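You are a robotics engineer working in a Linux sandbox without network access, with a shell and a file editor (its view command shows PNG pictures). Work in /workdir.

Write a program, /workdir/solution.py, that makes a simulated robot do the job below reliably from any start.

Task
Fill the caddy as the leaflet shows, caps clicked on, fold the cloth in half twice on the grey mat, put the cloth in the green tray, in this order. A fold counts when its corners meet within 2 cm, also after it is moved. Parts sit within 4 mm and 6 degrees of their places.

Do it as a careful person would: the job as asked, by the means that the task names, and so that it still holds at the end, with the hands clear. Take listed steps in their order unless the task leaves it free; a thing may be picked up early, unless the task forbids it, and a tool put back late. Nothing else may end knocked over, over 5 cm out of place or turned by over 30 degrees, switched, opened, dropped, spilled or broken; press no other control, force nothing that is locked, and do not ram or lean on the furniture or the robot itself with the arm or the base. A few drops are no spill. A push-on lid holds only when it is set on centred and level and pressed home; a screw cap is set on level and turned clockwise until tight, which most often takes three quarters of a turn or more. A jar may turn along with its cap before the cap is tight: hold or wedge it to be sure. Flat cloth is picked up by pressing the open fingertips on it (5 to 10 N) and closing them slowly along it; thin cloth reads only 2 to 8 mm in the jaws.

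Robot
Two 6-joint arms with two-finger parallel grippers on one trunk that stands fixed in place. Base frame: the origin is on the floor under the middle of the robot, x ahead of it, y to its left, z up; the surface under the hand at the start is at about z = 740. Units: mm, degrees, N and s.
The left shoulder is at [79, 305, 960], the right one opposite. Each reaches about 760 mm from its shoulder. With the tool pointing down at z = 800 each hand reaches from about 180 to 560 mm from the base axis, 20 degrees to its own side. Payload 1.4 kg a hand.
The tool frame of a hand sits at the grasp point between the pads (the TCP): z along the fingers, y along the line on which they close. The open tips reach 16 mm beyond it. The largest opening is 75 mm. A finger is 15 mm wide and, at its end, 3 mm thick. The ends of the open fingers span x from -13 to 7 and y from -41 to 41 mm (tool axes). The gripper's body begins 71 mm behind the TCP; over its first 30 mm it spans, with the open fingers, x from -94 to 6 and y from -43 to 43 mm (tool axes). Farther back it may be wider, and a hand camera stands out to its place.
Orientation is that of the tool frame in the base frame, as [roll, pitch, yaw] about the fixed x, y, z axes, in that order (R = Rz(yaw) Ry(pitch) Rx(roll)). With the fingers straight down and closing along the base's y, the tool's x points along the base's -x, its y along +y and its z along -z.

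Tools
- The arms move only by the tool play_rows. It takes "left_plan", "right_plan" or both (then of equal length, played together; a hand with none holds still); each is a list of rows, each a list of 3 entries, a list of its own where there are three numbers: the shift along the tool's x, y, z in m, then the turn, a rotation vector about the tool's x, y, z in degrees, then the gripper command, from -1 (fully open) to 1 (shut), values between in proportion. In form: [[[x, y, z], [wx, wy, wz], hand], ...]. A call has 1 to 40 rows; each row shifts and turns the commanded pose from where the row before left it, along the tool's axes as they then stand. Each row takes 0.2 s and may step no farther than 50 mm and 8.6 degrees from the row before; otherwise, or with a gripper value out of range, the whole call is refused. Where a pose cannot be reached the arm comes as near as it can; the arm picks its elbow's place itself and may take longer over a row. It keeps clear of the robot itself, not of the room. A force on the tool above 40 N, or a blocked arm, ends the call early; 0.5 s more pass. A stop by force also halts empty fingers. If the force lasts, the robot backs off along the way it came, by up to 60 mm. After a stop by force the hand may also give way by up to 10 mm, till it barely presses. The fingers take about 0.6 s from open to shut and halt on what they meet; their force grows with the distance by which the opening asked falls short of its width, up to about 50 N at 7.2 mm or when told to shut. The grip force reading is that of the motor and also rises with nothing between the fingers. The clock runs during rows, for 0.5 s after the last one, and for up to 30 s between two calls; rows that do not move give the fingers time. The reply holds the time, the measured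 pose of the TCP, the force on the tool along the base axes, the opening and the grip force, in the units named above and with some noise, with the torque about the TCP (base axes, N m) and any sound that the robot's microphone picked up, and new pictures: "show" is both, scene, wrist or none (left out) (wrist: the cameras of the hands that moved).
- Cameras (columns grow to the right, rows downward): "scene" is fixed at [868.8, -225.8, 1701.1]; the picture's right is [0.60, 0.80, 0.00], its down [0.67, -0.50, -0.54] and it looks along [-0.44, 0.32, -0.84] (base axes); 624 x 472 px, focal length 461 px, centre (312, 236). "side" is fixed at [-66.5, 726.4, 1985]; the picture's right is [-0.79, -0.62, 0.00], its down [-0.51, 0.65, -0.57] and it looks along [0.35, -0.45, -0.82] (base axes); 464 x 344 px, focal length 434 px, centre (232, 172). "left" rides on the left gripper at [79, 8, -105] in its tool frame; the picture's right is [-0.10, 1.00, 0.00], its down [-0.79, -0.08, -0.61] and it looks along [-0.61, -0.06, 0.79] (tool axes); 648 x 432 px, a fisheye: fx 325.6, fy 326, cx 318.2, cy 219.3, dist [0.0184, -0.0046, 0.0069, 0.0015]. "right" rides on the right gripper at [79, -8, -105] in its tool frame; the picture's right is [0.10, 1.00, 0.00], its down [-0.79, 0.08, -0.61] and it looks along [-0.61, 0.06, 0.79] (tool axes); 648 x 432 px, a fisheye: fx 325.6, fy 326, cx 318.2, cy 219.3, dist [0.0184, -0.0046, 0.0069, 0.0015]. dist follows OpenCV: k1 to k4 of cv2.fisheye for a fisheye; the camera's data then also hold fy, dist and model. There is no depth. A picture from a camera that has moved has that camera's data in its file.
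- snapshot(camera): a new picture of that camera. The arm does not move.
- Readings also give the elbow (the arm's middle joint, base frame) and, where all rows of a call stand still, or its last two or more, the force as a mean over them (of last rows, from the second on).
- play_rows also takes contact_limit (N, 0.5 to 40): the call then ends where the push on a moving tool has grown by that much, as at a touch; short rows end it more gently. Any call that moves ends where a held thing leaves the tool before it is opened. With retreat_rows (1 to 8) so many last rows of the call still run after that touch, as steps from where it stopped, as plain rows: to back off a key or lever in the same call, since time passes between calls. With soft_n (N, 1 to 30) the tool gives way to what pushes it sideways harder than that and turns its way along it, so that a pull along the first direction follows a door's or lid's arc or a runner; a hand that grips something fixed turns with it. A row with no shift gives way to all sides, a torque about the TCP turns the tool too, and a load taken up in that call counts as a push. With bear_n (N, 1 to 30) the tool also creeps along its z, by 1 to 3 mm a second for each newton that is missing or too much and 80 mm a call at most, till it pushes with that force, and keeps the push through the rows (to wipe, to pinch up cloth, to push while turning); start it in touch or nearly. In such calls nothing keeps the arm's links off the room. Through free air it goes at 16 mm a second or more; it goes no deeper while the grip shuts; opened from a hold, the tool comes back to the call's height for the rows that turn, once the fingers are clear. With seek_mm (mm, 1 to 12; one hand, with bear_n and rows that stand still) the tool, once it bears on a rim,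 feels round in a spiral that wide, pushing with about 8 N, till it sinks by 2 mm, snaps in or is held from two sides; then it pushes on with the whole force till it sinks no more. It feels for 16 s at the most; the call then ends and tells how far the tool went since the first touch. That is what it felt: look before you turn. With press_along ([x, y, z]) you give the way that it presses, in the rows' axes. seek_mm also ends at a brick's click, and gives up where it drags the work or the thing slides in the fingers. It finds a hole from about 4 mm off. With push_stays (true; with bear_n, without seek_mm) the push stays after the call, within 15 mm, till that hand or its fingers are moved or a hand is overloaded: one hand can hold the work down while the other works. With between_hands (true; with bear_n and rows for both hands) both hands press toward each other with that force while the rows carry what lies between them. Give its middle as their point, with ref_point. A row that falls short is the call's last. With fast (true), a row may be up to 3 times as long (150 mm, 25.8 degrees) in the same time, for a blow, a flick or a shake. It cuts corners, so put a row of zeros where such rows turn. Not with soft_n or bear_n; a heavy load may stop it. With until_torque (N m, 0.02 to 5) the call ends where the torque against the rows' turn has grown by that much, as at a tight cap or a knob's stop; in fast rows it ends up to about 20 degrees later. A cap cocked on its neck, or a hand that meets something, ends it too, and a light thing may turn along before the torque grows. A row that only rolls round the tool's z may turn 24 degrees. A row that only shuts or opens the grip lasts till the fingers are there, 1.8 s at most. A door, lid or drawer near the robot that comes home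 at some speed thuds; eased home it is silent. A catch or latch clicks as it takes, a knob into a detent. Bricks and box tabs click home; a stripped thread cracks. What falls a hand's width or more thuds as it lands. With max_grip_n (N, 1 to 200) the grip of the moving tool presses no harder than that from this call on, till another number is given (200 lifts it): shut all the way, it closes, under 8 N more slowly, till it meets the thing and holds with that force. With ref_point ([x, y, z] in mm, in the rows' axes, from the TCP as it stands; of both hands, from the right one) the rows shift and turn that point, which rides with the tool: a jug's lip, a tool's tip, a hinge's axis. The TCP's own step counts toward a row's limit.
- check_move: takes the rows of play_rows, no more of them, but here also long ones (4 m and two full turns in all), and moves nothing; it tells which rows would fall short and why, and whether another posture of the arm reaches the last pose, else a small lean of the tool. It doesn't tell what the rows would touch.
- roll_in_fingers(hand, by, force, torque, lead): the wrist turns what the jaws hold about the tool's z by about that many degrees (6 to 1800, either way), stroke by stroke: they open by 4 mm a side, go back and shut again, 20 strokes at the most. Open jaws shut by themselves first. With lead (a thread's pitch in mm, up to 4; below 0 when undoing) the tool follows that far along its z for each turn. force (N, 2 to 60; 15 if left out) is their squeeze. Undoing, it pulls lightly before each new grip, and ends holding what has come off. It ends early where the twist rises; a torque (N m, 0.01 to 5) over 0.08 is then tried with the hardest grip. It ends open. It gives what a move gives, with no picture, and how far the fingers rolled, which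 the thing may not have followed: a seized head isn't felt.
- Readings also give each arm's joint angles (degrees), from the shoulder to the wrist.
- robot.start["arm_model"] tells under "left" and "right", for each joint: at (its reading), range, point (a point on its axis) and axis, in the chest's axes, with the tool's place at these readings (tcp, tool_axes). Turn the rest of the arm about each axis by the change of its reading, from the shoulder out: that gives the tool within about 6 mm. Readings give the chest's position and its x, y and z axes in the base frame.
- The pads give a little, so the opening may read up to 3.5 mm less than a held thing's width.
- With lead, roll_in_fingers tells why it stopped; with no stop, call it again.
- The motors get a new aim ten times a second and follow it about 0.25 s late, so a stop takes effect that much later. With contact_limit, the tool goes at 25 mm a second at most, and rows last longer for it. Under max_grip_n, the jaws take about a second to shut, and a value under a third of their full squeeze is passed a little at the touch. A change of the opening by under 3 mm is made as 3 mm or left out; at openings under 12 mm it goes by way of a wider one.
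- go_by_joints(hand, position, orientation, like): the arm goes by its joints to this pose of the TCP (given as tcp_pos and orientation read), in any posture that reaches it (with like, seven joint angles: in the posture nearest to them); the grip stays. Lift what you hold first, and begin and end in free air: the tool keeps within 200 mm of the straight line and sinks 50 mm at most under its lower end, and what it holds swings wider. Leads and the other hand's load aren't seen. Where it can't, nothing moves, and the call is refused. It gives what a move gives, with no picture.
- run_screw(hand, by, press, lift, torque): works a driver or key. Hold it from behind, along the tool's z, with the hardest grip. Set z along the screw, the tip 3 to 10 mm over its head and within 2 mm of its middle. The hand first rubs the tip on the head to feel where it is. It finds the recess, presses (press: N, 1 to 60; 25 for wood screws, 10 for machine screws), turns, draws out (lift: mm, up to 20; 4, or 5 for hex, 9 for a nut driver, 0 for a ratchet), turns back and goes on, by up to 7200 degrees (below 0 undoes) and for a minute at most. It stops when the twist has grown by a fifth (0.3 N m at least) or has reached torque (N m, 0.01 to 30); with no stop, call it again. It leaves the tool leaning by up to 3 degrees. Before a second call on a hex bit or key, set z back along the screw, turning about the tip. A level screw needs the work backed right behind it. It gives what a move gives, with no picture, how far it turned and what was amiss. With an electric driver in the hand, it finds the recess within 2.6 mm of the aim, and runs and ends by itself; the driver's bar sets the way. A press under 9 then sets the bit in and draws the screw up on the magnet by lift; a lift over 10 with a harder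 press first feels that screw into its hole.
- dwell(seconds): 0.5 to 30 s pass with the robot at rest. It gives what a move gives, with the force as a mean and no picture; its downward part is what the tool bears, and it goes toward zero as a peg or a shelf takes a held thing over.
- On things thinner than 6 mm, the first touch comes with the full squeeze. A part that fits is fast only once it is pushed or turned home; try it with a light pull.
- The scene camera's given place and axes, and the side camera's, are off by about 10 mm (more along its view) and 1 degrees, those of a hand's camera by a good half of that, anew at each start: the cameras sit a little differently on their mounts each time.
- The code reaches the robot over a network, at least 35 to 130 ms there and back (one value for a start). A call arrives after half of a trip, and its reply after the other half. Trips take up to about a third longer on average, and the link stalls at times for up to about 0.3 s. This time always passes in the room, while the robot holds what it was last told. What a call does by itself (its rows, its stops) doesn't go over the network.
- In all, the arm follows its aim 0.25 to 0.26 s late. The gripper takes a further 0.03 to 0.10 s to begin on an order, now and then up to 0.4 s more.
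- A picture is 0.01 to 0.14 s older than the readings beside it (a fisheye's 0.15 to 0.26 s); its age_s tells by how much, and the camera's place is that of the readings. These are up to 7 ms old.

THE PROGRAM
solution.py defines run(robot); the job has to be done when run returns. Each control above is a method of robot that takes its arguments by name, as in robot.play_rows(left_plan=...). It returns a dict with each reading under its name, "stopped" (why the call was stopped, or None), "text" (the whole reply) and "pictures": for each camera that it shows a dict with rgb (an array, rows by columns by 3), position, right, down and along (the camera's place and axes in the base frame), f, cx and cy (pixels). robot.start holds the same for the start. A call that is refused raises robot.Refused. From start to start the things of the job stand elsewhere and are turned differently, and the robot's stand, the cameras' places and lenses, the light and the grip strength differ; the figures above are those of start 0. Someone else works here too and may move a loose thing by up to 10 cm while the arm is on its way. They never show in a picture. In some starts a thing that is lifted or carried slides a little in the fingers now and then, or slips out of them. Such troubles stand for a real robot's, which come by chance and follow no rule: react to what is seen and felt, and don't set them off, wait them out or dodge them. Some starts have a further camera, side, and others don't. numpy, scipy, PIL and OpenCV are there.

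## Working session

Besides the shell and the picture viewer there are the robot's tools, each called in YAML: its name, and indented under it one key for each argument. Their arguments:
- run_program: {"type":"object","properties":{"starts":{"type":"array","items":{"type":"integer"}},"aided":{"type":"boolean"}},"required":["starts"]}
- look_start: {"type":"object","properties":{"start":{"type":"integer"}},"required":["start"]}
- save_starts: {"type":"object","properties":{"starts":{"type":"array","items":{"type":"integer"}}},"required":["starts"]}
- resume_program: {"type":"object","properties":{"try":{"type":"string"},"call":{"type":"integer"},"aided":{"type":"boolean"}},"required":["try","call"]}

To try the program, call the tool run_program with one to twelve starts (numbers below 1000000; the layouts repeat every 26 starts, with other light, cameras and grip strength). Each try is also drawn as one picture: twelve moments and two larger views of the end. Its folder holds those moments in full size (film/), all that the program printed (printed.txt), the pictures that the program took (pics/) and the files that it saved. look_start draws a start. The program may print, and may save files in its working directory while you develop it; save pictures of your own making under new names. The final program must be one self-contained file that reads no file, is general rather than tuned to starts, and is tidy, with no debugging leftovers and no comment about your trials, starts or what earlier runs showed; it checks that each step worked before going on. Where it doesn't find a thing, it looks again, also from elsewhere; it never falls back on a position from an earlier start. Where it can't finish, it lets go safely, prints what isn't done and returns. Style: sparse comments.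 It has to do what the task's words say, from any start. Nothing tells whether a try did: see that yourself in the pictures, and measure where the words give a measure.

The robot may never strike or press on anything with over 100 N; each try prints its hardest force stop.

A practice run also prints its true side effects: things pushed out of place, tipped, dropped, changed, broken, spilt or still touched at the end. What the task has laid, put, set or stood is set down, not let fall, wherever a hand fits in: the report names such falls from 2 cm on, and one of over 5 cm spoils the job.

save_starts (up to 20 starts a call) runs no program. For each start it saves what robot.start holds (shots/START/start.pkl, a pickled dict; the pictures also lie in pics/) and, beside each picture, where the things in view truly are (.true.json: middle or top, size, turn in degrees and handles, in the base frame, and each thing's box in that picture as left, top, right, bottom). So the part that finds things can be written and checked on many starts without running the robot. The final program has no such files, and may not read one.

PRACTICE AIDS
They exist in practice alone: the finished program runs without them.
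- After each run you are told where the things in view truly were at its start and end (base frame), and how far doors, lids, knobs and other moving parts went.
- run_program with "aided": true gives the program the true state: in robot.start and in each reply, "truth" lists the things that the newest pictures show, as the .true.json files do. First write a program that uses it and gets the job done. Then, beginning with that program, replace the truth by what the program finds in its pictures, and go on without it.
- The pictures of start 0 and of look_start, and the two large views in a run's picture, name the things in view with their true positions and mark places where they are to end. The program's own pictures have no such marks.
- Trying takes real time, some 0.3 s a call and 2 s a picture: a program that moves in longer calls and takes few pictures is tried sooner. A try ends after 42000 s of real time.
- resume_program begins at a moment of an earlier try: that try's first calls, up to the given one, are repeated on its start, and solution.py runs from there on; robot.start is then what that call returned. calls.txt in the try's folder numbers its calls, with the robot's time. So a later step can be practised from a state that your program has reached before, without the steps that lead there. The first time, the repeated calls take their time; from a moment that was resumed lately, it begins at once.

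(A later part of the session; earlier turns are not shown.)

run_program:
  starts: [0,3,4,5,12,14]
  aided: true

```text
start 0: the program ran to its end; ended at 397 s after 204 calls; force stops 0; side effects: none; picture: runs/146_start0/film.png
truly, at the start (base frame, mm): marker caddy middle [598.0, 318.0, 764.0], turned 62.0 degrees; black marker middle [373.0, 447.0, 755.0], turned -90.0 degrees; blue marker middle [373.0, 535.0, 755.0], turned -90.0 degrees; red marker middle [373.0, 405.0, 755.0], turned -90.0 degrees; green marker middle [373.0, 491.0, 755.0], turned -90.0 degrees; board eraser middle [590.0, 507.0, 755.0], turned 161.0 degrees; board spray bottle middle [312.0, 299.0, 798.0], turned 27.0 degrees; black marker cap middle [473.0, 379.0, 750.0], turned 96.0 degrees; blue marker cap middle [448.0, 322.0, 750.0], turned 25.0 degrees; red marker cap middle [458.0, 271.0, 750.0], turned -10.0 degrees; green marker cap middle [359.0, 366.0, 750.0], turned -173.0 degrees; cloth middle [445.0, 37.0, 744.0], its own corners [[273.0, 169.0, 741.0], [312.0, -134.0, 743.0], [617.0, -90.0, 743.0], [580.0, 196.0, 743.0]], 99% lying open; grey mat top [484.0, 45.0, 742.0], turned -90.0 degrees; tray top [589.0, -276.0, 744.0], turned -92.0 degrees
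truly, at the end (base frame, mm): marker caddy middle [598.0, 318.0, 764.0], turned 62.0 degrees; black marker middle [373.0, 447.0, 755.0], turned -90.0 degrees; blue marker middle [373.0, 535.0, 755.0], turned -90.0 degrees; red marker middle [373.0, 405.0, 755.0], turned -90.0 degrees; green marker middle [373.0, 491.0, 755.0], turned -90.0 degrees; board eraser middle [590.0, 507.0, 755.0], turned 161.0 degrees; board spray bottle middle [643.0, 363.0, 805.0], turned -72.0 degrees; black marker cap middle [473.0, 379.0, 750.0], turned 96.0 degrees; blue marker cap middle [448.0, 322.0, 750.0], turned 25.0 degrees; red marker cap middle [458.0, 271.0, 750.0], turned -10.0 degrees; green marker cap middle [359.0, 366.0, 750.0], turned -173.0 degrees; cloth middle [566.0, -278.0, 763.0], its own corners [[657.0, -370.0, 754.0], [650.0, -336.0, 748.0], [480.0, -153.0, 748.0], [660.0, -342.0, 774.0]], 24% lying open; grey mat top [484.0, 45.0, 742.0], turned -90.0 degrees; tray top [568.0, -276.0, 744.0], turned -95.0 degrees
calls 204 real 669

start 3: the program ran to its end; ended at 342 s after 166 calls; force stops 0; side effects: none; picture: runs/146_start3/film.png
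truly, at the start (base frame, mm): marker caddy middle [557.0, 248.0, 763.0], turned -171.0 degrees; black marker middle [373.0, 397.0, 755.0], turned -90.0 degrees; blue marker middle [373.0, 485.0, 755.0], turned -90.0 degrees; red marker middle [373.0, 355.0, 755.0], turned -90.0 degrees; green marker middle [373.0, 441.0, 755.0], turned -90.0 degrees; board eraser middle [669.0, 444.0, 755.0], turned 115.0 degrees; board spray bottle middle [512.0, 400.0, 798.0], turned -144.0 degrees; black marker cap middle [531.0, 483.0, 750.0], turned 92.0 degrees; blue marker cap middle [363.0, 272.0, 750.0], turned -70.0 degrees; red marker cap middle [464.0, 522.0, 750.0], turned -166.0 degrees; green marker cap middle [273.0, 469.0, 750.0], turned 80.0 degrees; cloth middle [473.0, -29.0, 744.0], its own corners [[293.0, 92.0, 743.0], [351.0, -208.0, 743.0], [652.0, -145.0, 743.0], [598.0, 139.0, 743.0]], 99% lying open; grey mat top [484.0, -5.0, 742.0], turned -90.0 degrees; tray top [680.0, -327.0, 744.0], turned -90.0 degrees
truly, at the end (base frame, mm): marker caddy middle [626.0, 270.0, 763.0], turned -170.0 degrees; black marker middle [373.0, 397.0, 755.0], turned -90.0 degrees; blue marker middle [373.0, 485.0, 755.0], turned -90.0 degrees; red marker middle [373.0, 355.0, 755.0], turned -90.0 degrees; green marker middle [373.0, 441.0, 755.0], turned -90.0 degrees; board eraser middle [669.0, 444.0, 755.0], turned 115.0 degrees; board spray bottle middle [512.0, 400.0, 798.0], turned -144.0 degrees; black marker cap middle [531.0, 483.0, 750.0], turned 92.0 degrees; blue marker cap middle [363.0, 272.0, 750.0], turned -70.0 degrees; red marker cap middle [464.0, 522.0, 750.0], turned -166.0 degrees; green marker cap middle [273.0, 469.0, 750.0], turned 80.0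 degrees; cloth middle [683.0, -343.0, 749.0], its own corners [[757.0, -414.0, 754.0], [755.0, -413.0, 750.0], [754.0, -413.0, 745.0], [755.0, -411.0, 756.0]], 26% lying open; grey mat top [484.0, -5.0, 742.0], turned -90.0 degrees; tray top [673.0, -331.0, 744.0], turned -91.0 degrees
calls 166 real 590

start 4: the program ran to its end; ended at 482 s after 220 calls; force stops 0; side effects: none; picture: runs/146_start4/film.png
truly, at the start (base frame, mm): marker caddy middle [601.0, 348.0, 763.0], turned 131.0 degrees; black marker middle [373.0, 447.0, 755.0], turned -90.0 degrees; blue marker middle [373.0, 535.0, 755.0], turned -90.0 degrees; red marker middle [373.0, 405.0, 755.0], turned -90.0 degrees; green marker middle [373.0, 491.0, 755.0], turned -90.0 degrees; board eraser middle [580.0, 525.0, 755.0], turned 60.0 degrees; board spray bottle middle [388.0, 284.0, 798.0], turned -156.0 degrees; black marker cap middle [320.0, 331.0, 750.0], turned -85.0 degrees; blue marker cap middle [431.0, 357.0, 750.0], turned -128.0 degrees; red marker cap middle [476.0, 251.0, 751.0], turned 85.0 degrees; green marker cap middle [487.0, 554.0, 750.0], turned 136.0 degrees; cloth middle [511.0, 55.0, 744.0], its own corners [[341.0, 189.0, 743.0], [376.0, -115.0, 743.0], [681.0, -74.0, 743.0], [648.0, 213.0, 743.0]], 99% lying open; grey mat top [484.0, 45.0, 742.0], turned -90.0 degrees; tray top [662.0, -274.0, 744.0], turned -88.0 degrees
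truly, at the end (base frame, mm): marker caddy middle [601.0, 348.0, 763.0], turned 131.0 degrees; black marker middle [373.0, 447.0, 755.0], turned -90.0 degrees; blue marker middle [373.0, 535.0, 755.0], turned -90.0 degrees; red marker middle [373.0, 405.0, 755.0], turned -90.0 degrees; green marker middle [373.0, 491.0, 755.0], turned -90.0 degrees; board eraser middle [580.0, 525.0, 755.0], turned 60.0 degrees; board spray bottle middle [578.0, 408.0, 804.0], turned -102.0 degrees; black marker cap middle [320.0, 331.0, 750.0], turned -85.0 degrees; blue marker cap middle [431.0, 357.0, 750.0], turned -128.0 degrees; red marker cap middle [476.0, 251.0, 751.0], turned 85.0 degrees; green marker cap middle [487.0, 554.0, 750.0], turned 136.0 degrees; cloth middle [650.0, -301.0, 749.0], its own corners [[735.0, -361.0, 745.0], [722.0, -371.0, 749.0], [726.0, -356.0, 746.0], [732.0, -359.0, 748.0]], 26% lying open; grey mat top [484.0, 45.0, 742.0], turned -90.0 degrees; tray top [645.0, -283.0, 744.0], turned -92.0 degrees
calls 220 real 778

start 5: the program ran to its end; ended at 337 s after 177 calls; force stops 0; side effects: none; picture: runs/146_start5/film.png
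truly, at the start (base frame, mm): marker caddy middle [531.0, 163.0, 764.0], turned -99.0 degrees; black marker middle [323.0, 297.0, 755.0], turned -90.0 degrees; blue marker middle [323.0, 385.0, 755.0], turned -90.0 degrees; red marker middle [323.0, 255.0, 755.0], turned -90.0 degrees; green marker middle [323.0, 341.0, 755.0], turned -90.0 degrees; board eraser middle [517.0, 336.0, 755.0], turned -20.0 degrees; board spray bottle middle [419.0, 202.0, 798.0], turned -156.0 degrees; black marker cap middle [343.0, 101.0, 751.0], turned 99.0 degrees; blue marker cap middle [231.0, 158.0, 750.0], turned -84.0 degrees; red marker cap middle [426.0, 338.0, 750.0], turned -93.0 degrees; green marker cap middle [353.0, 176.0, 750.0], turned -27.0 degrees; cloth middle [416.0, -91.0, 744.0], its own corners [[245.0, 42.0, 743.0], [282.0, -262.0, 743.0], [587.0, -219.0, 743.0], [552.0, 67.0, 746.0]], 99% lying open; grey mat top [434.0, -105.0, 742.0], turned -90.0 degrees; tray top [625.0, -400.0, 744.0], turned -85.0 degrees
truly, at the end (base frame, mm): marker caddy middle [531.0, 163.0, 764.0], turned -99.0 degrees; black marker middle [323.0, 297.0, 755.0], turned -90.0 degrees; blue marker middle [323.0, 385.0, 755.0], turned -90.0 degrees; red marker middle [323.0, 255.0, 755.0], turned -90.0 degrees; green marker middle [323.0, 341.0, 755.0], turned -90.0 degrees; board eraser middle [517.0, 336.0, 755.0], turned -20.0 degrees; board spray bottle middle [419.0, 202.0, 798.0], turned -156.0 degrees; black marker cap middle [343.0, 101.0, 751.0], turned 99.0 degrees; blue marker cap middle [231.0, 158.0, 750.0], turned -84.0 degrees; red marker cap middle [426.0, 338.0, 750.0], turned -93.0 degrees; green marker cap middle [353.0, 176.0, 750.0], turned -27.0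 degrees; cloth middle [621.0, -413.0, 749.0], its own corners [[692.0, -483.0, 748.0], [698.0, -483.0, 747.0], [700.0, -485.0, 745.0], [690.0, -467.0, 760.0]], 26% lying open; grey mat top [434.0, -105.0, 742.0], turned -90.0 degrees; tray top [618.0, -410.0, 744.0], turned -87.0 degrees
calls 177 real 597

start 12: the program ran to its end; ended at 479 s after 228 calls; force stops 0; side effects: none; picture: runs/146_start12/film.png
truly, at the start (base frame, mm): marker caddy middle [571.0, 362.0, 763.0], turned -6.0 degrees; black marker middle [423.0, 497.0, 755.0], turned -90.0 degrees; blue marker middle [423.0, 585.0, 755.0], turned -90.0 degrees; red marker middle [423.0, 455.0, 755.0], turned -90.0 degrees; green marker middle [423.0, 541.0, 755.0], turned -90.0 degrees; board eraser middle [563.0, 501.0, 755.0], turned -7.0 degrees; board spray bottle middle [325.0, 233.0, 798.0], turned 72.0 degrees; black marker cap middle [327.0, 352.0, 750.0], turned 163.0 degrees; blue marker cap middle [429.0, 307.0, 750.0], turned -158.0 degrees; red marker cap middle [325.0, 452.0, 750.0], turned -124.0 degrees; green marker cap middle [723.0, 469.0, 750.0], turned -174.0 degrees; cloth middle [534.0, 95.0, 744.0], its own corners [[363.0, 227.0, 743.0], [400.0, -76.0, 743.0], [705.0, -32.0, 743.0], [670.0, 253.0, 743.0]], 99% lying open; grey mat top [534.0, 95.0, 742.0], turned -90.0 degrees; tray top [695.0, -223.0, 744.0], turned -107.0 degrees
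truly, at the end (base frame, mm): marker caddy middle [571.0, 362.0, 763.0], turned -6.0 degrees; black marker middle [423.0, 497.0, 755.0], turned -90.0 degrees; blue marker middle [423.0, 585.0, 755.0], turned -90.0 degrees; red marker middle [423.0, 455.0, 755.0], turned -90.0 degrees; green marker middle [423.0, 541.0, 755.0], turned -90.0 degrees; board eraser middle [563.0, 501.0, 755.0], turned -7.0 degrees; board spray bottle middle [628.0, 336.0, 804.0], turned 17.0 degrees; black marker cap middle [327.0, 352.0, 750.0], turned 163.0 degrees; blue marker cap middle [429.0, 307.0, 750.0], turned -158.0 degrees; red marker cap middle [325.0, 452.0, 750.0], turned -124.0 degrees; green marker cap middle [723.0, 469.0, 750.0], turned -174.0 degrees; cloth middle [647.0, -221.0, 758.0], its own corners [[721.0, -351.0, 776.0], [675.0, -104.0, 754.0], [683.0, -92.0, 755.0], [712.0, -345.0, 770.0]], 33% lying open; grey mat top [534.0, 95.0, 742.0], turned -90.0 degrees; tray top [675.0, -229.0, 744.0], turned -110.0 degrees
calls 228 real 786

start 14: the program ran to its end; ended at 336 s after 160 calls; force stops 0; side effects: none; picture: runs/146_start14/film.png
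truly, at the start (base frame, mm): marker caddy middle [522.0, 297.0, 763.0], turned -86.0 degrees; black marker middle [373.0, 347.0, 755.0], turned -90.0 degrees; blue marker middle [373.0, 435.0, 755.0], turned -90.0 degrees; red marker middle [373.0, 305.0, 755.0], turned -90.0 degrees; green marker middle [373.0, 391.0, 755.0], turned -90.0 degrees; board eraser middle [652.0, 215.0, 755.0], turned -85.0 degrees; board spray bottle middle [535.0, 440.0, 798.0], turned 80.0 degrees; black marker cap middle [367.0, 246.0, 750.0], turned -37.0 degrees; blue marker cap middle [290.0, 194.0, 750.0], turned 41.0 degrees; red marker cap middle [377.0, 160.0, 750.0], turned 153.0 degrees; green marker cap middle [428.0, 218.0, 750.0], turned -153.0 degrees; cloth middle [520.0, -78.0, 744.0], its own corners [[362.0, 70.0, 743.0], [370.0, -235.0, 743.0], [678.0, -221.0, 743.0], [671.0, 67.0, 743.0]], 99% lying open; grey mat top [484.0, -55.0, 742.0], turned -90.0 degrees; tray top [715.0, -398.0, 744.0], turned -92.0 degrees
truly, at the end (base frame, mm): marker caddy middle [522.0, 297.0, 763.0], turned -86.0 degrees; black marker middle [373.0, 347.0, 755.0], turned -90.0 degrees; blue marker middle [373.0, 435.0, 755.0], turned -90.0 degrees; red marker middle [373.0, 305.0, 755.0], turned -90.0 degrees; green marker middle [373.0, 391.0, 755.0], turned -90.0 degrees; board eraser middle [652.0, 215.0, 755.0], turned -85.0 degrees; board spray bottle middle [535.0, 440.0, 798.0], turned 80.0 degrees; black marker cap middle [367.0, 246.0, 750.0], turned -37.0 degrees; blue marker cap middle [290.0, 194.0, 750.0], turned 41.0 degrees; red marker cap middle [377.0, 160.0, 750.0], turned 153.0 degrees; green marker cap middle [428.0, 218.0, 750.0], turned -153.0 degrees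; cloth middle [698.0, -402.0, 748.0], its own corners [[770.0, -475.0, 756.0], [765.0, -482.0, 752.0], [763.0, -478.0, 745.0], [763.0, -473.0, 755.0]], 27% lying open; grey mat top [484.0, -55.0, 742.0], turned -90.0 degrees; tray top [691.0, -391.0, 744.0], turned -92.0 degrees
calls 160 real 593
```

```bash
cd /workdir && cat > tw.sh <<'E'
#!/bin/bash
for d in runs/$1_start*; do echo -n "${d##*start}: "; (grep VARIANT $d/out.txt; sed -n '/FOLD_AGAIN/,$p' $d/out.txt) | grep -E "^(VARIANT|stack|lifted|over|down|freed|patted|combed|STUCK|Trace|\.)|pinch|Error" | sed -E 's/ +/ /g; s/, /,/g; s/\| /|/g; s/ [0-9]+ c3 [^|]*\|/ /; s/.steps.: \[[^]]*\],?//; s/SPREAD /S/; s/ xy [0-9]+//; s/top ([0-9]+) .*/t\1;/; s/ right tilt/ t/; s/inner slid//; s/opening//; s/VARIANT//; s/[\x27:{}]//g; s/\.([] ])/\1/g' | tr '\n' ' '; echo; done
E
./tw.sh 146
```

```text
0:  pitch 27,acts ACC .before 16,-13,0|2,6,2|-5,5,17|S32 t23; .pat165 16,-14,0|2,6,3|-3,7,18|S34 t25; .pat120 16,-14,0|2,6,3|-2,6,17|S32 t24; .pat75 16,-14,0|2,6,3|-2,6,17|S32 t24; .A 16,-14,0|2,6,3|-2,6,17|S32 t24; stack 16,-14,0|2,6,3|-2,6,17|S32 t24;  pinch t 27 z 0.6 -0.3 -> 0.3  -34.3  4.4 lifted 18,-13,45|-4,3,36|4,-3,46|S50 t63; down 196,-191,24|185,-178,11|194,-185,18|S275 t70; freed 199,-200,22|186,-173,6|204,-176,28|S283 t63; patted 199,-197,6|188,-164,0|199,-169,26|S280 t63; 
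12:  pitch 27,acts BCC .before 4,-8,5|0,-1,2|8,-3,6|S10 t40; .stroke45 18,-18,2|1,-2,2|21,-14,3|S26 t34; .stroke90 36,-27,0|2,-2,1|43,-23,2|S49 t48; .stroke135 52,-30,0|3,-4,2|68,-35,0|S76 t66; .B 52,-29,0|2,-5,1|57,-23,2|S61 t29; .press 8.1 52,-29,0|2,-5,1|56,-24,2|S61 t29; .slid[-59 25][-58 26 -1] 33,-11,0|-19,6,1|7,16,17|S55 t35; .C 35,-12,0|-16,5,1|12,13,15|S54 t35; .press 6.3 34,-17,0|-18,1,5|12,17,13|S55 t35; .slid[-14 -11][-13 -9 -0] 33,-18,0|-18,0,1|-1,13,16|S54 t35; .C 33,-19,0|-18,0,2|1,-3,9|S54 t35; stack 30,-24,0|-18,-1,2|0,-4,9|S53 t35;  pinch t 27 z 0.5 0.2 -> 0.9  -29.0  2.7 lifted 17,-41,58|-14,-4,7|3,-17,60|S73 t70; down -8,-10,7|-3,-20,-1|244 253 t42; freed -9,-10,11|-4,-23,-2|247 258 t48; patted 29,-3,1|-4,-22,-2|244 245 t39; 
14:  pitch 27,acts ACC .before 4,1,9|3,-3,8|-5,2,11|S12 t20; .pat165 4,1,9|3,-3,8|-5,2,11|S12 t20; .pat120 4,1,9|3,-3,8|-5,2,11|S12 t20; .pat75 4,1,9|3,-3,8|-5,2,11|S12 t20; .A 4,1,9|3,-3,8|-5,2,11|S12 t20; stack 4,1,9|3,-3,8|-5,2,11|S12 t20;  pinch t 27 z -0.5 -0.9 -> -1.1  -19.5  2.8 lifted -1,2,14|4,-4,3|-6,6,14|S18 t64; down -0,2,16|4,-4,4|-5,7,16|S18 t35; freed 5,1,24|3,-3,18|-2,4,22|S25 t29; patted 9,4,15|6,-4,8|2,5,13|S18 t23; 
3:  pitch 27,acts CCA .before 2,2,5|4,7,3|-4,1,9|S12 t27; .pat165 2,2,5|4,7,4|-3,4,9|S10 t30; .pat120 2,2,5|4,7,4|-3,4,9|S10 t31; .pat75 2,2,5|4,7,4|-2,4,9|S10 t30; .A 2,2,5|4,7,4|-2,4,9|S10 t30; stack 2,2,5|4,7,4|-2,4,9|S10 t30;  pinch t 26 z -0.3 -1.0 -> -0.9  -20.7  2.8 lifted -1,1,9|-1,1,1|-5,6,12|S14 t60; down -2,2,9|-2,2,1|-6,7,11|S14 t29; freed 3,-1,12|1,1,6|-1,3,15|S15 t29; patted 4,-1,10|2,0,5|2,3,11|S12 t29; 
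4:  pitch 27,acts BCC .before 11,13,3|-2,-3,8|-9,-2,9|S26 t28; .stroke45 11,13,3|-2,-3,8|-9,-2,8|S25 t28; .stroke90 11,13,3|-2,-3,8|-9,-2,8|S25 t28; .stroke135 12,13,3|-1,-4,5|-8,-3,5|S26 t28; .B 11,13,3|-2,-3,8|-9,-2,8|S25 t28; .press 5.8 11,13,3|-1,-3,7|-8,-3,6|S25 t28; .slid[7 4][7 4 0] 14,14,4|0,-3,6|-2,-0,6|S22 t28; .C 14,14,0|-2,-3,8|-3,1,8|S25 t28; stack 14,14,0|-2,-3,8|-3,1,8|S25 t28;  pinch t 27 z 1.5 0.9 -> -0.8  -21.2  4.0 lifted 0,0,0|2,-4,1|-1,3,11|S13 t64; down -0,1,0|3,-3,0|-2,3,10|S13 t33; freed 2,-6,4|-6,-12,5|-2,-1,11|S14 t37; patted 11,-4,-1|-2,-15,4|7,-3,2|S18 t25; 
5:  pitch 27,acts CCA .before -16,-1,4|-4,3,6|-7,7,16|S19 t32; .press 6.5 -16,-1,4|-4,4,7|-9,8,18|S22 t33; .slid[ 5 -5][ 4 -5 -1] -16,-3,4|-4,3,6|-6,4,18|S19 t34; .C -15,-3,5|-4,4,6|-5,7,16|S18 t32; .pat165 -15,-3,5|-4,4,6|-5,13,16|S22 t28; .pat120 -15,-3,5|-4,3,6|-6,14,16|S22 t26; .pat75 -15,-3,5|-4,3,7|-5,15,16|S23 t26; .A -15,-3,5|-4,3,7|-5,15,16|S23 t26; stack -15,-3,5|-4,3,7|-5,15,16|S23 t26;  pinch t 26 z 0.5 -0.5 -> -0.3  -18.8  2.3 lifted -6,7,1|-4,4,0|-14,16,15|S26 t60; down -6,7,1|-4,4,0|-13,23,20|S33 t33; freed -7,3,3|-2,3,2|-10,20,17|S28 t31; patted -7,2,3|-2,2,2|-8,18,16|S25 t31; 
```

```bash
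cd /workdir; sed -i "s/K('pitch', 8)/K('pitch', 27)/" src/m_cloth.py; for s in 2 20 23 5; do echo == $s; sed -n '/site/,/FOLD_ONCE/p' runs/145_start$s/out.txt | grep -E "pinch|insets|^end|STUCK" | sed -E 's/ +/ /g; s/ c3 .*top//' | head -22; done; ./cv.sh 6 '145_start2/v_*end-left*' '145_start20/v_*end-left*' '145_start23/v_0[0-4]*end-left*'
```

```text
== 2
end left 52 16 34.2 74.9 err -2.0,-0.4
 pinch left tilt 18 z 0.1 0.8 -> 0.8 inner slid 3.0 opening 1.9
end right 60 16 1.0 38.1 err -2.2,-0.1
 pinch right tilt 5 z -2.0 0.8 -> 0.7 inner slid 3.9 opening 2.6
 insets [ 23. -19.] [24. 27.] span 258
== 20
end left 49 16 34.5 75.1 err -2.0,0.9
 pinch left tilt 8 z 2.2 3.0 -> 3.0 inner slid -0.8 opening 1.2
end right 61 16 1.2 38.0 err -0.2,-0.6
 pinch right tilt 8 z -1.6 0.6 -> 0.6 inner slid 0.3 opening 2.6
 insets [ 26. -20.] [27. 15.] span 298
end left 71 20 38.0 2.3 err -2.6,1.6
end left 74 20 38.0 2.3 err -3.0,1.4
end left 77 20 38.0 2.3 err -3.3,3.0
 pinch left tilt 8 z 2.6 3.4 -> 2.6 inner slid 1.9 opening 0.0
end left 86 20 45.8 2.3 err -3.6,2.3
 pinch left tilt 12 z 0.5 3.2 -> 3.1 inner slid 1.6 opening 0.0
end left 96 20 46.1 2.3 err -3.9,1.9
 pinch left tilt 9 z 0.5 3.2 -> 3.1 inner slid -1.8 opening 0.0
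end left 106 20 58.6 2.3 err -2.9,3.1
 pinch left tilt 2 z 0.6 3.2 -> 3.1 inner slid -12.3 opening 3.8
 insets [27. 15.] [ 33. -27.] span 271
STUCK the cloth is out of reach
== 23
end left 14 16 33.6 74.9 err -0.9,-0.2
 pinch left tilt 7 z -2.2 0.8 -> 0.7 inner slid -0.4 opening 0.0
end right 24 17 0.0 37.9 err -0.5,-0.3
 pinch right tilt 1 z 1.1 1.0 -> 1.0 inner slid -1.1 opening 4.3
end left 36 18 37.9 1.9 err -3.1,0.2
 pinch left tilt 6 z -2.4 0.5 -> 0.4 inner slid 3.1 opening 1.7
 insets [26. 13.] [ 24. -26.] span 275
== 5
end left 14 17 34.3 75.0 err -0.5,-2.1
 pinch left tilt 6 z -2.0 1.1 -> 0.6 inner slid -8.1 opening 4.4
end right 24 14 1.6 38.0 err -1.5,0.1
 pinch right tilt 4 z 1.0 1.2 -> 1.2 inner slid 2.7 opening 2.5
 insets [17. -9.] [28. 22.] span 283
```

View /workdir/tmp/a.png

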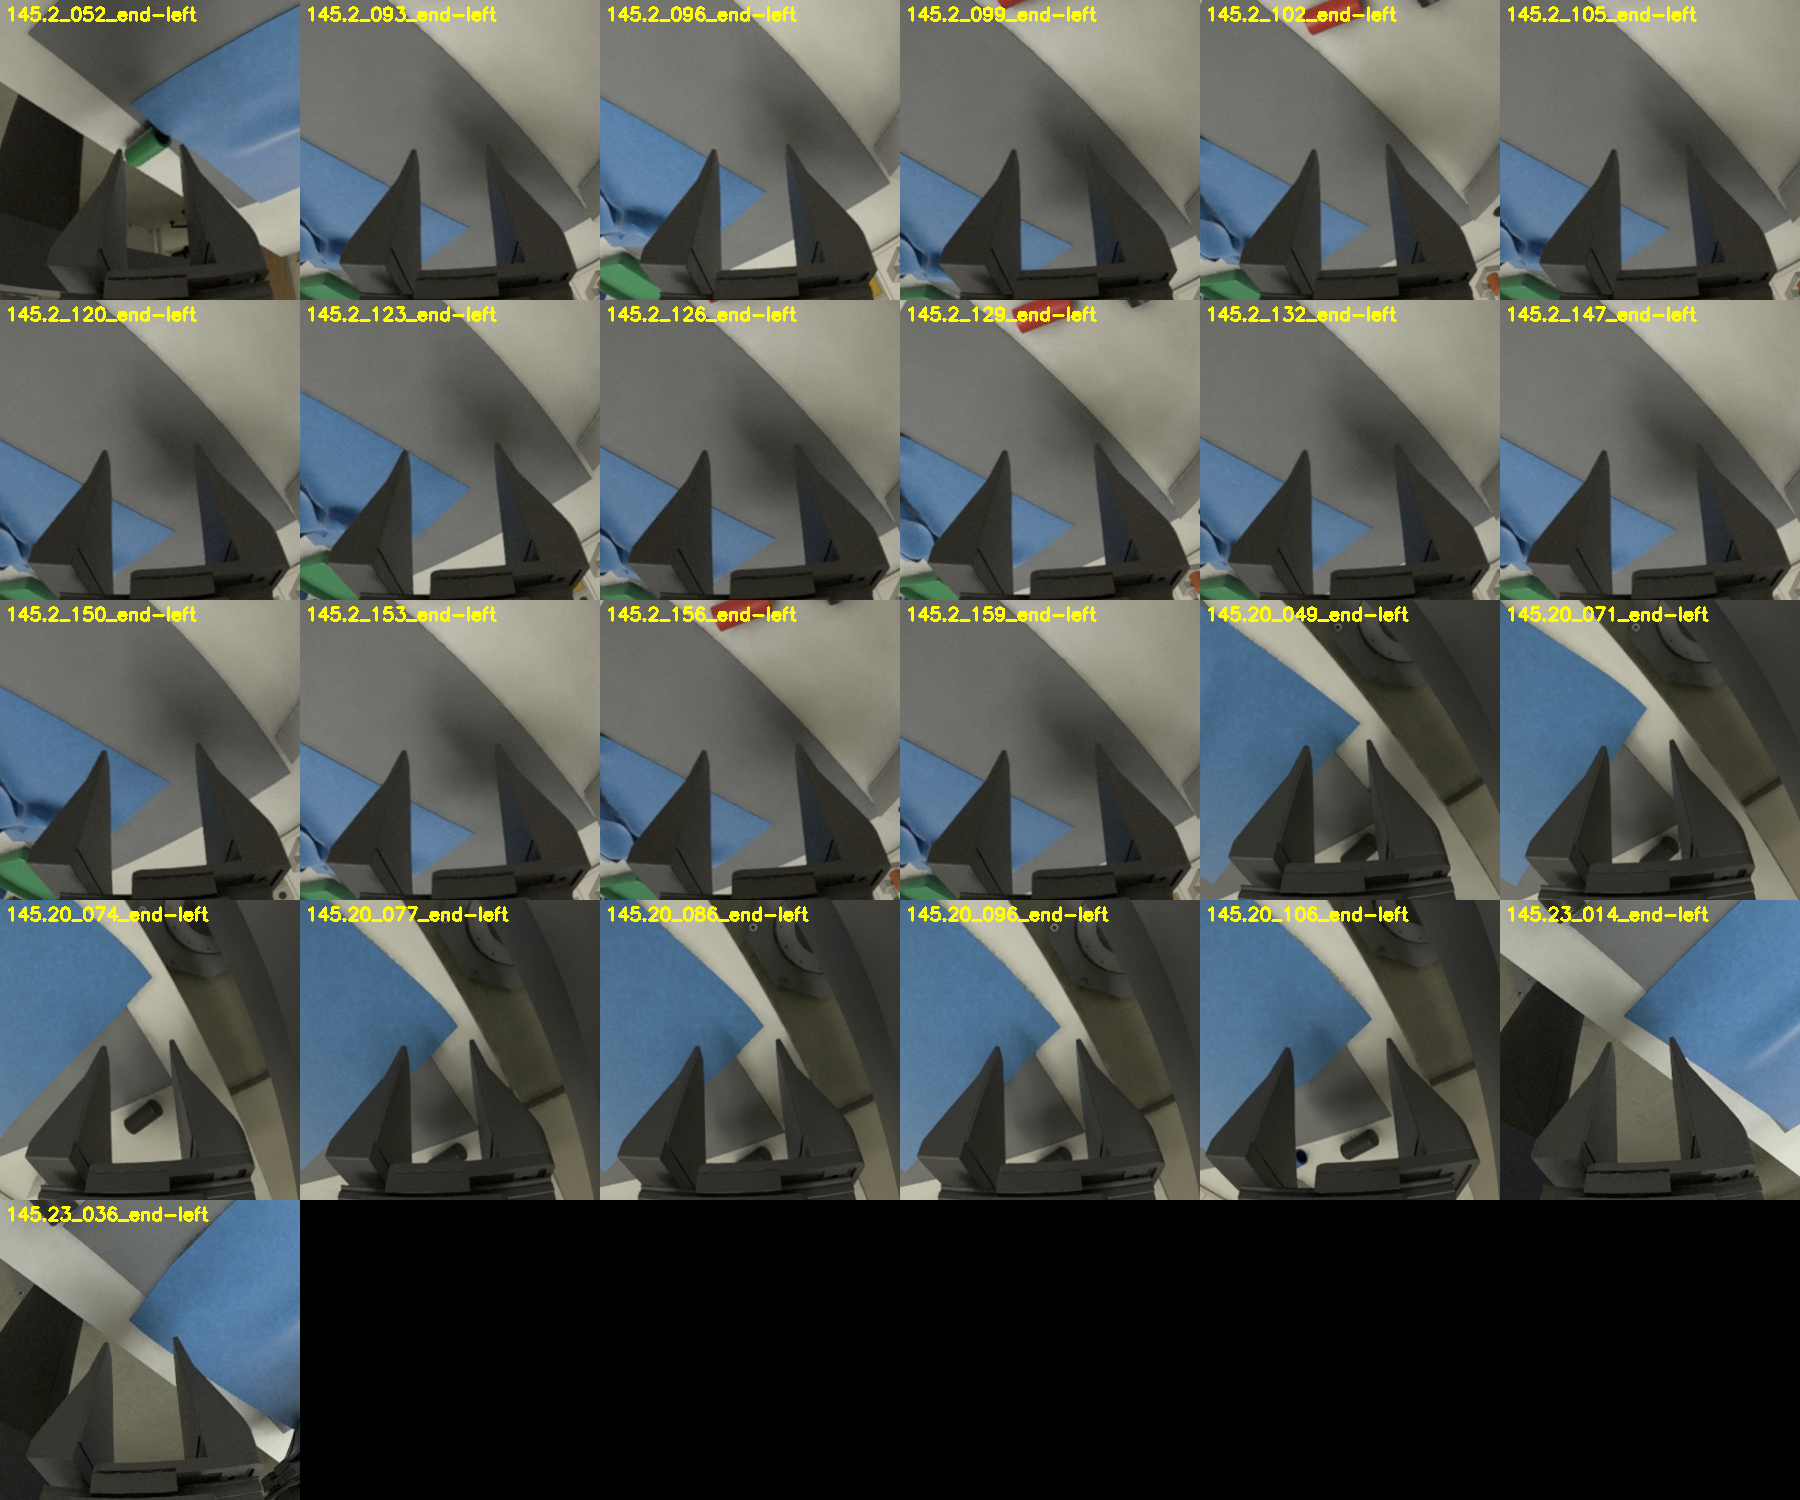

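```bash
cd /workdir && cat off.py | cut -c1-260; cat dev/dbg.py | cut -c1-240; grep -n "class View" -A42 src/d_view.py | cut -c1-150; grep -n "class Map" -A22 src/d_view.py | cut -c1-150; grep -n "^def sample\|^def tint" -A8 src/d_view.py | cut -c1-150
```

```text
from lib import *
import pickle,glob,sys,time
from mont import mont
import camlib
np.set_printoptions(precision=2,suppress=True,linewidth=170)
def load(f):
    f=open(f,'rb');L=[]
    while True:
        try:L.append(pickle.load(f))
        except EOFError:return L
def start_of(d):
    st=load(d+'/log.pkl')[0][3]
    for p in st['pictures'].values(): p['rgb']=cv2.imdecode(p['png'],1)
    return st
def survey(d,side,sel=slice(None)):
    arm=Arm(side,start_of(d));V=[]
    for s,q,o,rgb in pickle.load(open(d+'/survey.pkl','rb'))[0]:
        if s==side: arm.q,arm.opening=q,o;V.append(View(arm,rgb))
    return arm,V[sel]
def cal(s,side='left'): return pickle.load(open(f'tmp/cal_{s}_{side}.pkl','rb'))
def to_world(mat,T):
    m=T['grey mat']['top'];return mat*flat(m[0],m[1],MAT).inv()
def bench(run,tag='cal',cls=None):
    f=sorted(glob.glob(f'/workdir/runs/{run}/ck_*_{tag}_*.pkl'),key=lambda f:int(f.split('ck_')[1].split('_')[0]))[-1]
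    cls=cls or globals().get('Job') or Survey
    b=cls.__new__(cls);b.__dict__.update(undump(f));return b
def ortho(views,x0,x1,y0,y1,step,z=742):
    g=Map(x0,x1,y0,y1,step);L=g.layers(views,z)
    im=np.stack([consensus(L[...,k]) for k in (2,1,0)],-1)
    return np.ascontiguousarray(np.uint8(np.clip(im[::-1,::-1]*220,0,255))),lambda p:(int((y1-p[1])/step),int((x1-p[0])/step))
def replay(run,b,call):
    """puts the bench in its state at a look of a run; returns the view"""
    d=f'/workdir/runs/{run}';L=[(n,r) for n,name,kw,r in load(d+'/log.pkl') if name!='start' and r['pictures']]
    side=[c for n,r in L if n==call for c in r['pictures']][0];k=[n for n,r in L if side in r['pictures']].index(call)
    f=sorted(glob.glob(f'{d}/pics/*_{side}.png'),key=lambda f:int(f.split('/')[-1].split('_')[0]));f=f[len(f)-sum(side in r['pictures'] for n,r in L)+k]
    arm=getattr(b,side);arm.read(dict(L)[call])
    if glob.glob(d+'/states.pkl'):
        n,_,A,T,b.true_cloth=[s for s in load(d+'/states.pkl') if s[0]==call][0];by={t.name:t for t in b.things}
        for a,(q,o,held,hold) in zip(b.arms,A): a.q,a.opening,a.held,a.hold=q,o,by.get(held),hold and Pose(*hold)
        for name,(p,R,base) in T.items(): by[name].pose,by[name].base=Pose(p,R),by.get(base)
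    return View(arm,cv2.imread(f)[...,::-1].copy())
TRUE_NAME = {'caddy': 'marker caddy', 'eraser': 'board eraser', 'bottle': 'board spray bottle'}
TRUE_MID = {id(CADDY): 23, id(ERASER): 15.5, id(BOTTLE): 58, id(MARKER): 64, id(CAP): 20, id(TRAY): 4}
def _true(self, thing):
    T = self.robot.truth; t = T.get(TRUE_NAME.get(thing.name, thing.name.replace(' cap', ' marker cap'))); m = T.get('grey mat')
    if t is None or m is None: return None
    return (self.mat * flat(m['top'][0], m['top'][1], MAT).inv()).carry(np.array([t.get('centre') or t['top']], float))[0], t
def _note(self, tag, thing, pose, score=0):
    t = _true(self, thing); c = (pose * Pose(TRUE_MID[id(thing.shape)] * UP)).p
    log('   ', tag, thing.name, '%.2f' % score, 'moved', c - (thing.pose * Pose(TRUE_MID[id(thing.shape)] * UP)).p, *(('err', c - t[0], 'tilt', t[1].get('tilt')) if t else ()))
def _crop(self, view, spot, tag):
    cv2.imwrite('c_%03d_%s.jpg' % (self.robot.n, tag), view.rgb[..., ::-1])
def _desc(self, st):
    q = st.arm.joints(st.tool); return '%s tilt %.0f q5 %.0f q6 %.0f' % (st.arm.side, np.degrees(np.arccos(-st.tool.R[2, 2])), q[4], q[5])
def _shot(self, tag, cam='scene'):
    r = self.robot.snapshot(camera=cam); cv2.imwrite('s_%03d_%s.png' % (self.robot.n, tag), r['pictures'][cam]['rgb'][..., ::-1])
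Motion.note, Motion.crop, Motion.desc, Motion.shot, Motion.true = _note, _crop, _desc, _shot, _true
Motion.mark = lambda self, tag: checkpoint(self, tag.replace(' ', '-'))
_look, _states = Motion.look, []
def _logged_look(self, arm):
    v = _look(self, arm)
    if not _states: _states.append(open('states.pkl', 'wb'))
    pickle.dump((self.robot.n, arm.side, [(a.q, a.opening, a.held and a.held.name, a.hold and (a.hold.p, a.hold.R)) for a in self.arms],
                 {t.name: (t.pose.p, t.pose.R, t.base and t.base.name) for t in self.things if t.pose}, self.robot.truth.get('cloth')), _states[0]); _states[0].flush()
    return v
Motion.look = _logged_look
30:class View:
31-    """A picture from a hand's camera, with the arm's state when it was taken."""
32-
33-    def __init__(self, arm, rgb):
34-        self.arm, self.lens, self.rgb = arm, arm.lens, rgb
35-        self.q, self.opening = arm.q.copy(), arm.opening
36-        self.update()
37-
38-    def update(self):
39-        self.tool = self.arm.tool(self.q)
40-        self.pose = self.tool * self.arm.mount
41-
42-    def pixels(self, points):
43-        return self.lens.pixels((points - self.pose.p) @ self.pose.R)
44-
45-    def ground(self, uv, z):
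46-        ray = self.lens.rays(np.asarray(uv, float)) @ self.pose.R.T
47-        return self.pose.p + ray * ((z - self.pose.p[2]) / np.minimum(ray[..., 2:], -1e-3))
48-
49-    @cached_property
50-    def clear(self):
51-        """The pixels that the hand leaves free."""
52-        covered = np.zeros(self.lens.size, np.uint8)
53-        body = np.concatenate([along([[x, -60, -68], [x, 60, -68]], 10) for x in (10, -94)])
54-        for part in [finger_points(self.opening, sign, 4) for sign in (-1, 1)] + [body]:
55-            uv = self.lens.pixels(self.arm.mount.inv().carry(part))
56-            cv2.fillConvexPoly(covered, cv2.convexHull(np.round(uv).astype(np.int32)), 1)
57-        v, u = np.indices(covered.shape)
58-        covered[(np.hypot(u - self.lens.K[2], v - self.lens.K[3]) > 350) | (v > 395)] = 1
59-        return 1 - cv2.dilate(covered, np.ones((9, 9), np.uint8), borderValue=1)
60-
61-    def sees(self, points):
62-        return sample(self.clear, self.pixels(points)) > 0
63-
64-    def white(self):
65-        """The colour of the brightest part of the table in view."""
66-        grid = np.stack(np.meshgrid(np.arange(0, self.lens.size[1], 4), np.arange(0, self.lens.size[0], 4)), -1)
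67-        spots = self.ground(grid, TABLE)
68-        values = self.rgb[::4, ::4][(self.clear[::4, ::4] > 0) & (norm(spots - self.pose.p) < 900)].astype(np.float32)
69-        if len(values) < 100:
70-            return 180 * self.lens.cast
71-        level = (values / self.lens.cast).min(1)
72-        return np.median(values[level >= np.percentile(level, 85)], 0)
128:class Map:
129-    """A grid over the table, for pictures as from straight above."""
130-
131-    def __init__(self, x0, x1, y0, y1, step):
132-        self.step, self.corner = step, np.array([x0, y0], float)
133-        self.xy = np.stack(np.meshgrid(np.arange(x0, x1, step), np.arange(y0, y1, step), indexing='ij'), -1).astype(float)
134-
135-    def spots(self, z):
136-        return np.dstack([self.xy, np.full(self.xy.shape[:2], z)])
137-
138-    def layers(self, views, z):
139-        """Each view's colours at that height; NaN where it sees nothing."""
140-        layers = []
141-        for view in views:
142-            uv = view.pixels(self.spots(z))
143-            layers.append(np.where(sample(view.clear, uv)[..., None] > 0, sample(view.colour, uv), np.nan))
144-        return np.array(layers)
145-
146-    def search(self, terms, yaws):
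147-        """Best place and yaw of a pattern: terms pair an evidence map with a weight function of x and y."""
148-        best = np.full(self.xy.shape[:2], -np.inf, np.float32), np.zeros(self.xy.shape[:2])
149-        for yaw in yaws:
150-            score = 0
23:def sample(image, uv):
24-    flat_ = uv.reshape(-1, 2).astype(np.float32)
25-    padded = np.r_[flat_, np.zeros((-len(flat_) % 512 + 512, 2), np.float32)].reshape(-1, 512, 2)
26-    values = cv2.remap(image, padded, None, cv2.INTER_LINEAR)
27-    return values.reshape((-1,) + image.shape[2:])[:len(flat_)].reshape(uv.shape[:-1] + image.shape[2:])
28-
29-
30-class View:
31-    """A picture from a hand's camera, with the arm's state when it was taken."""
```

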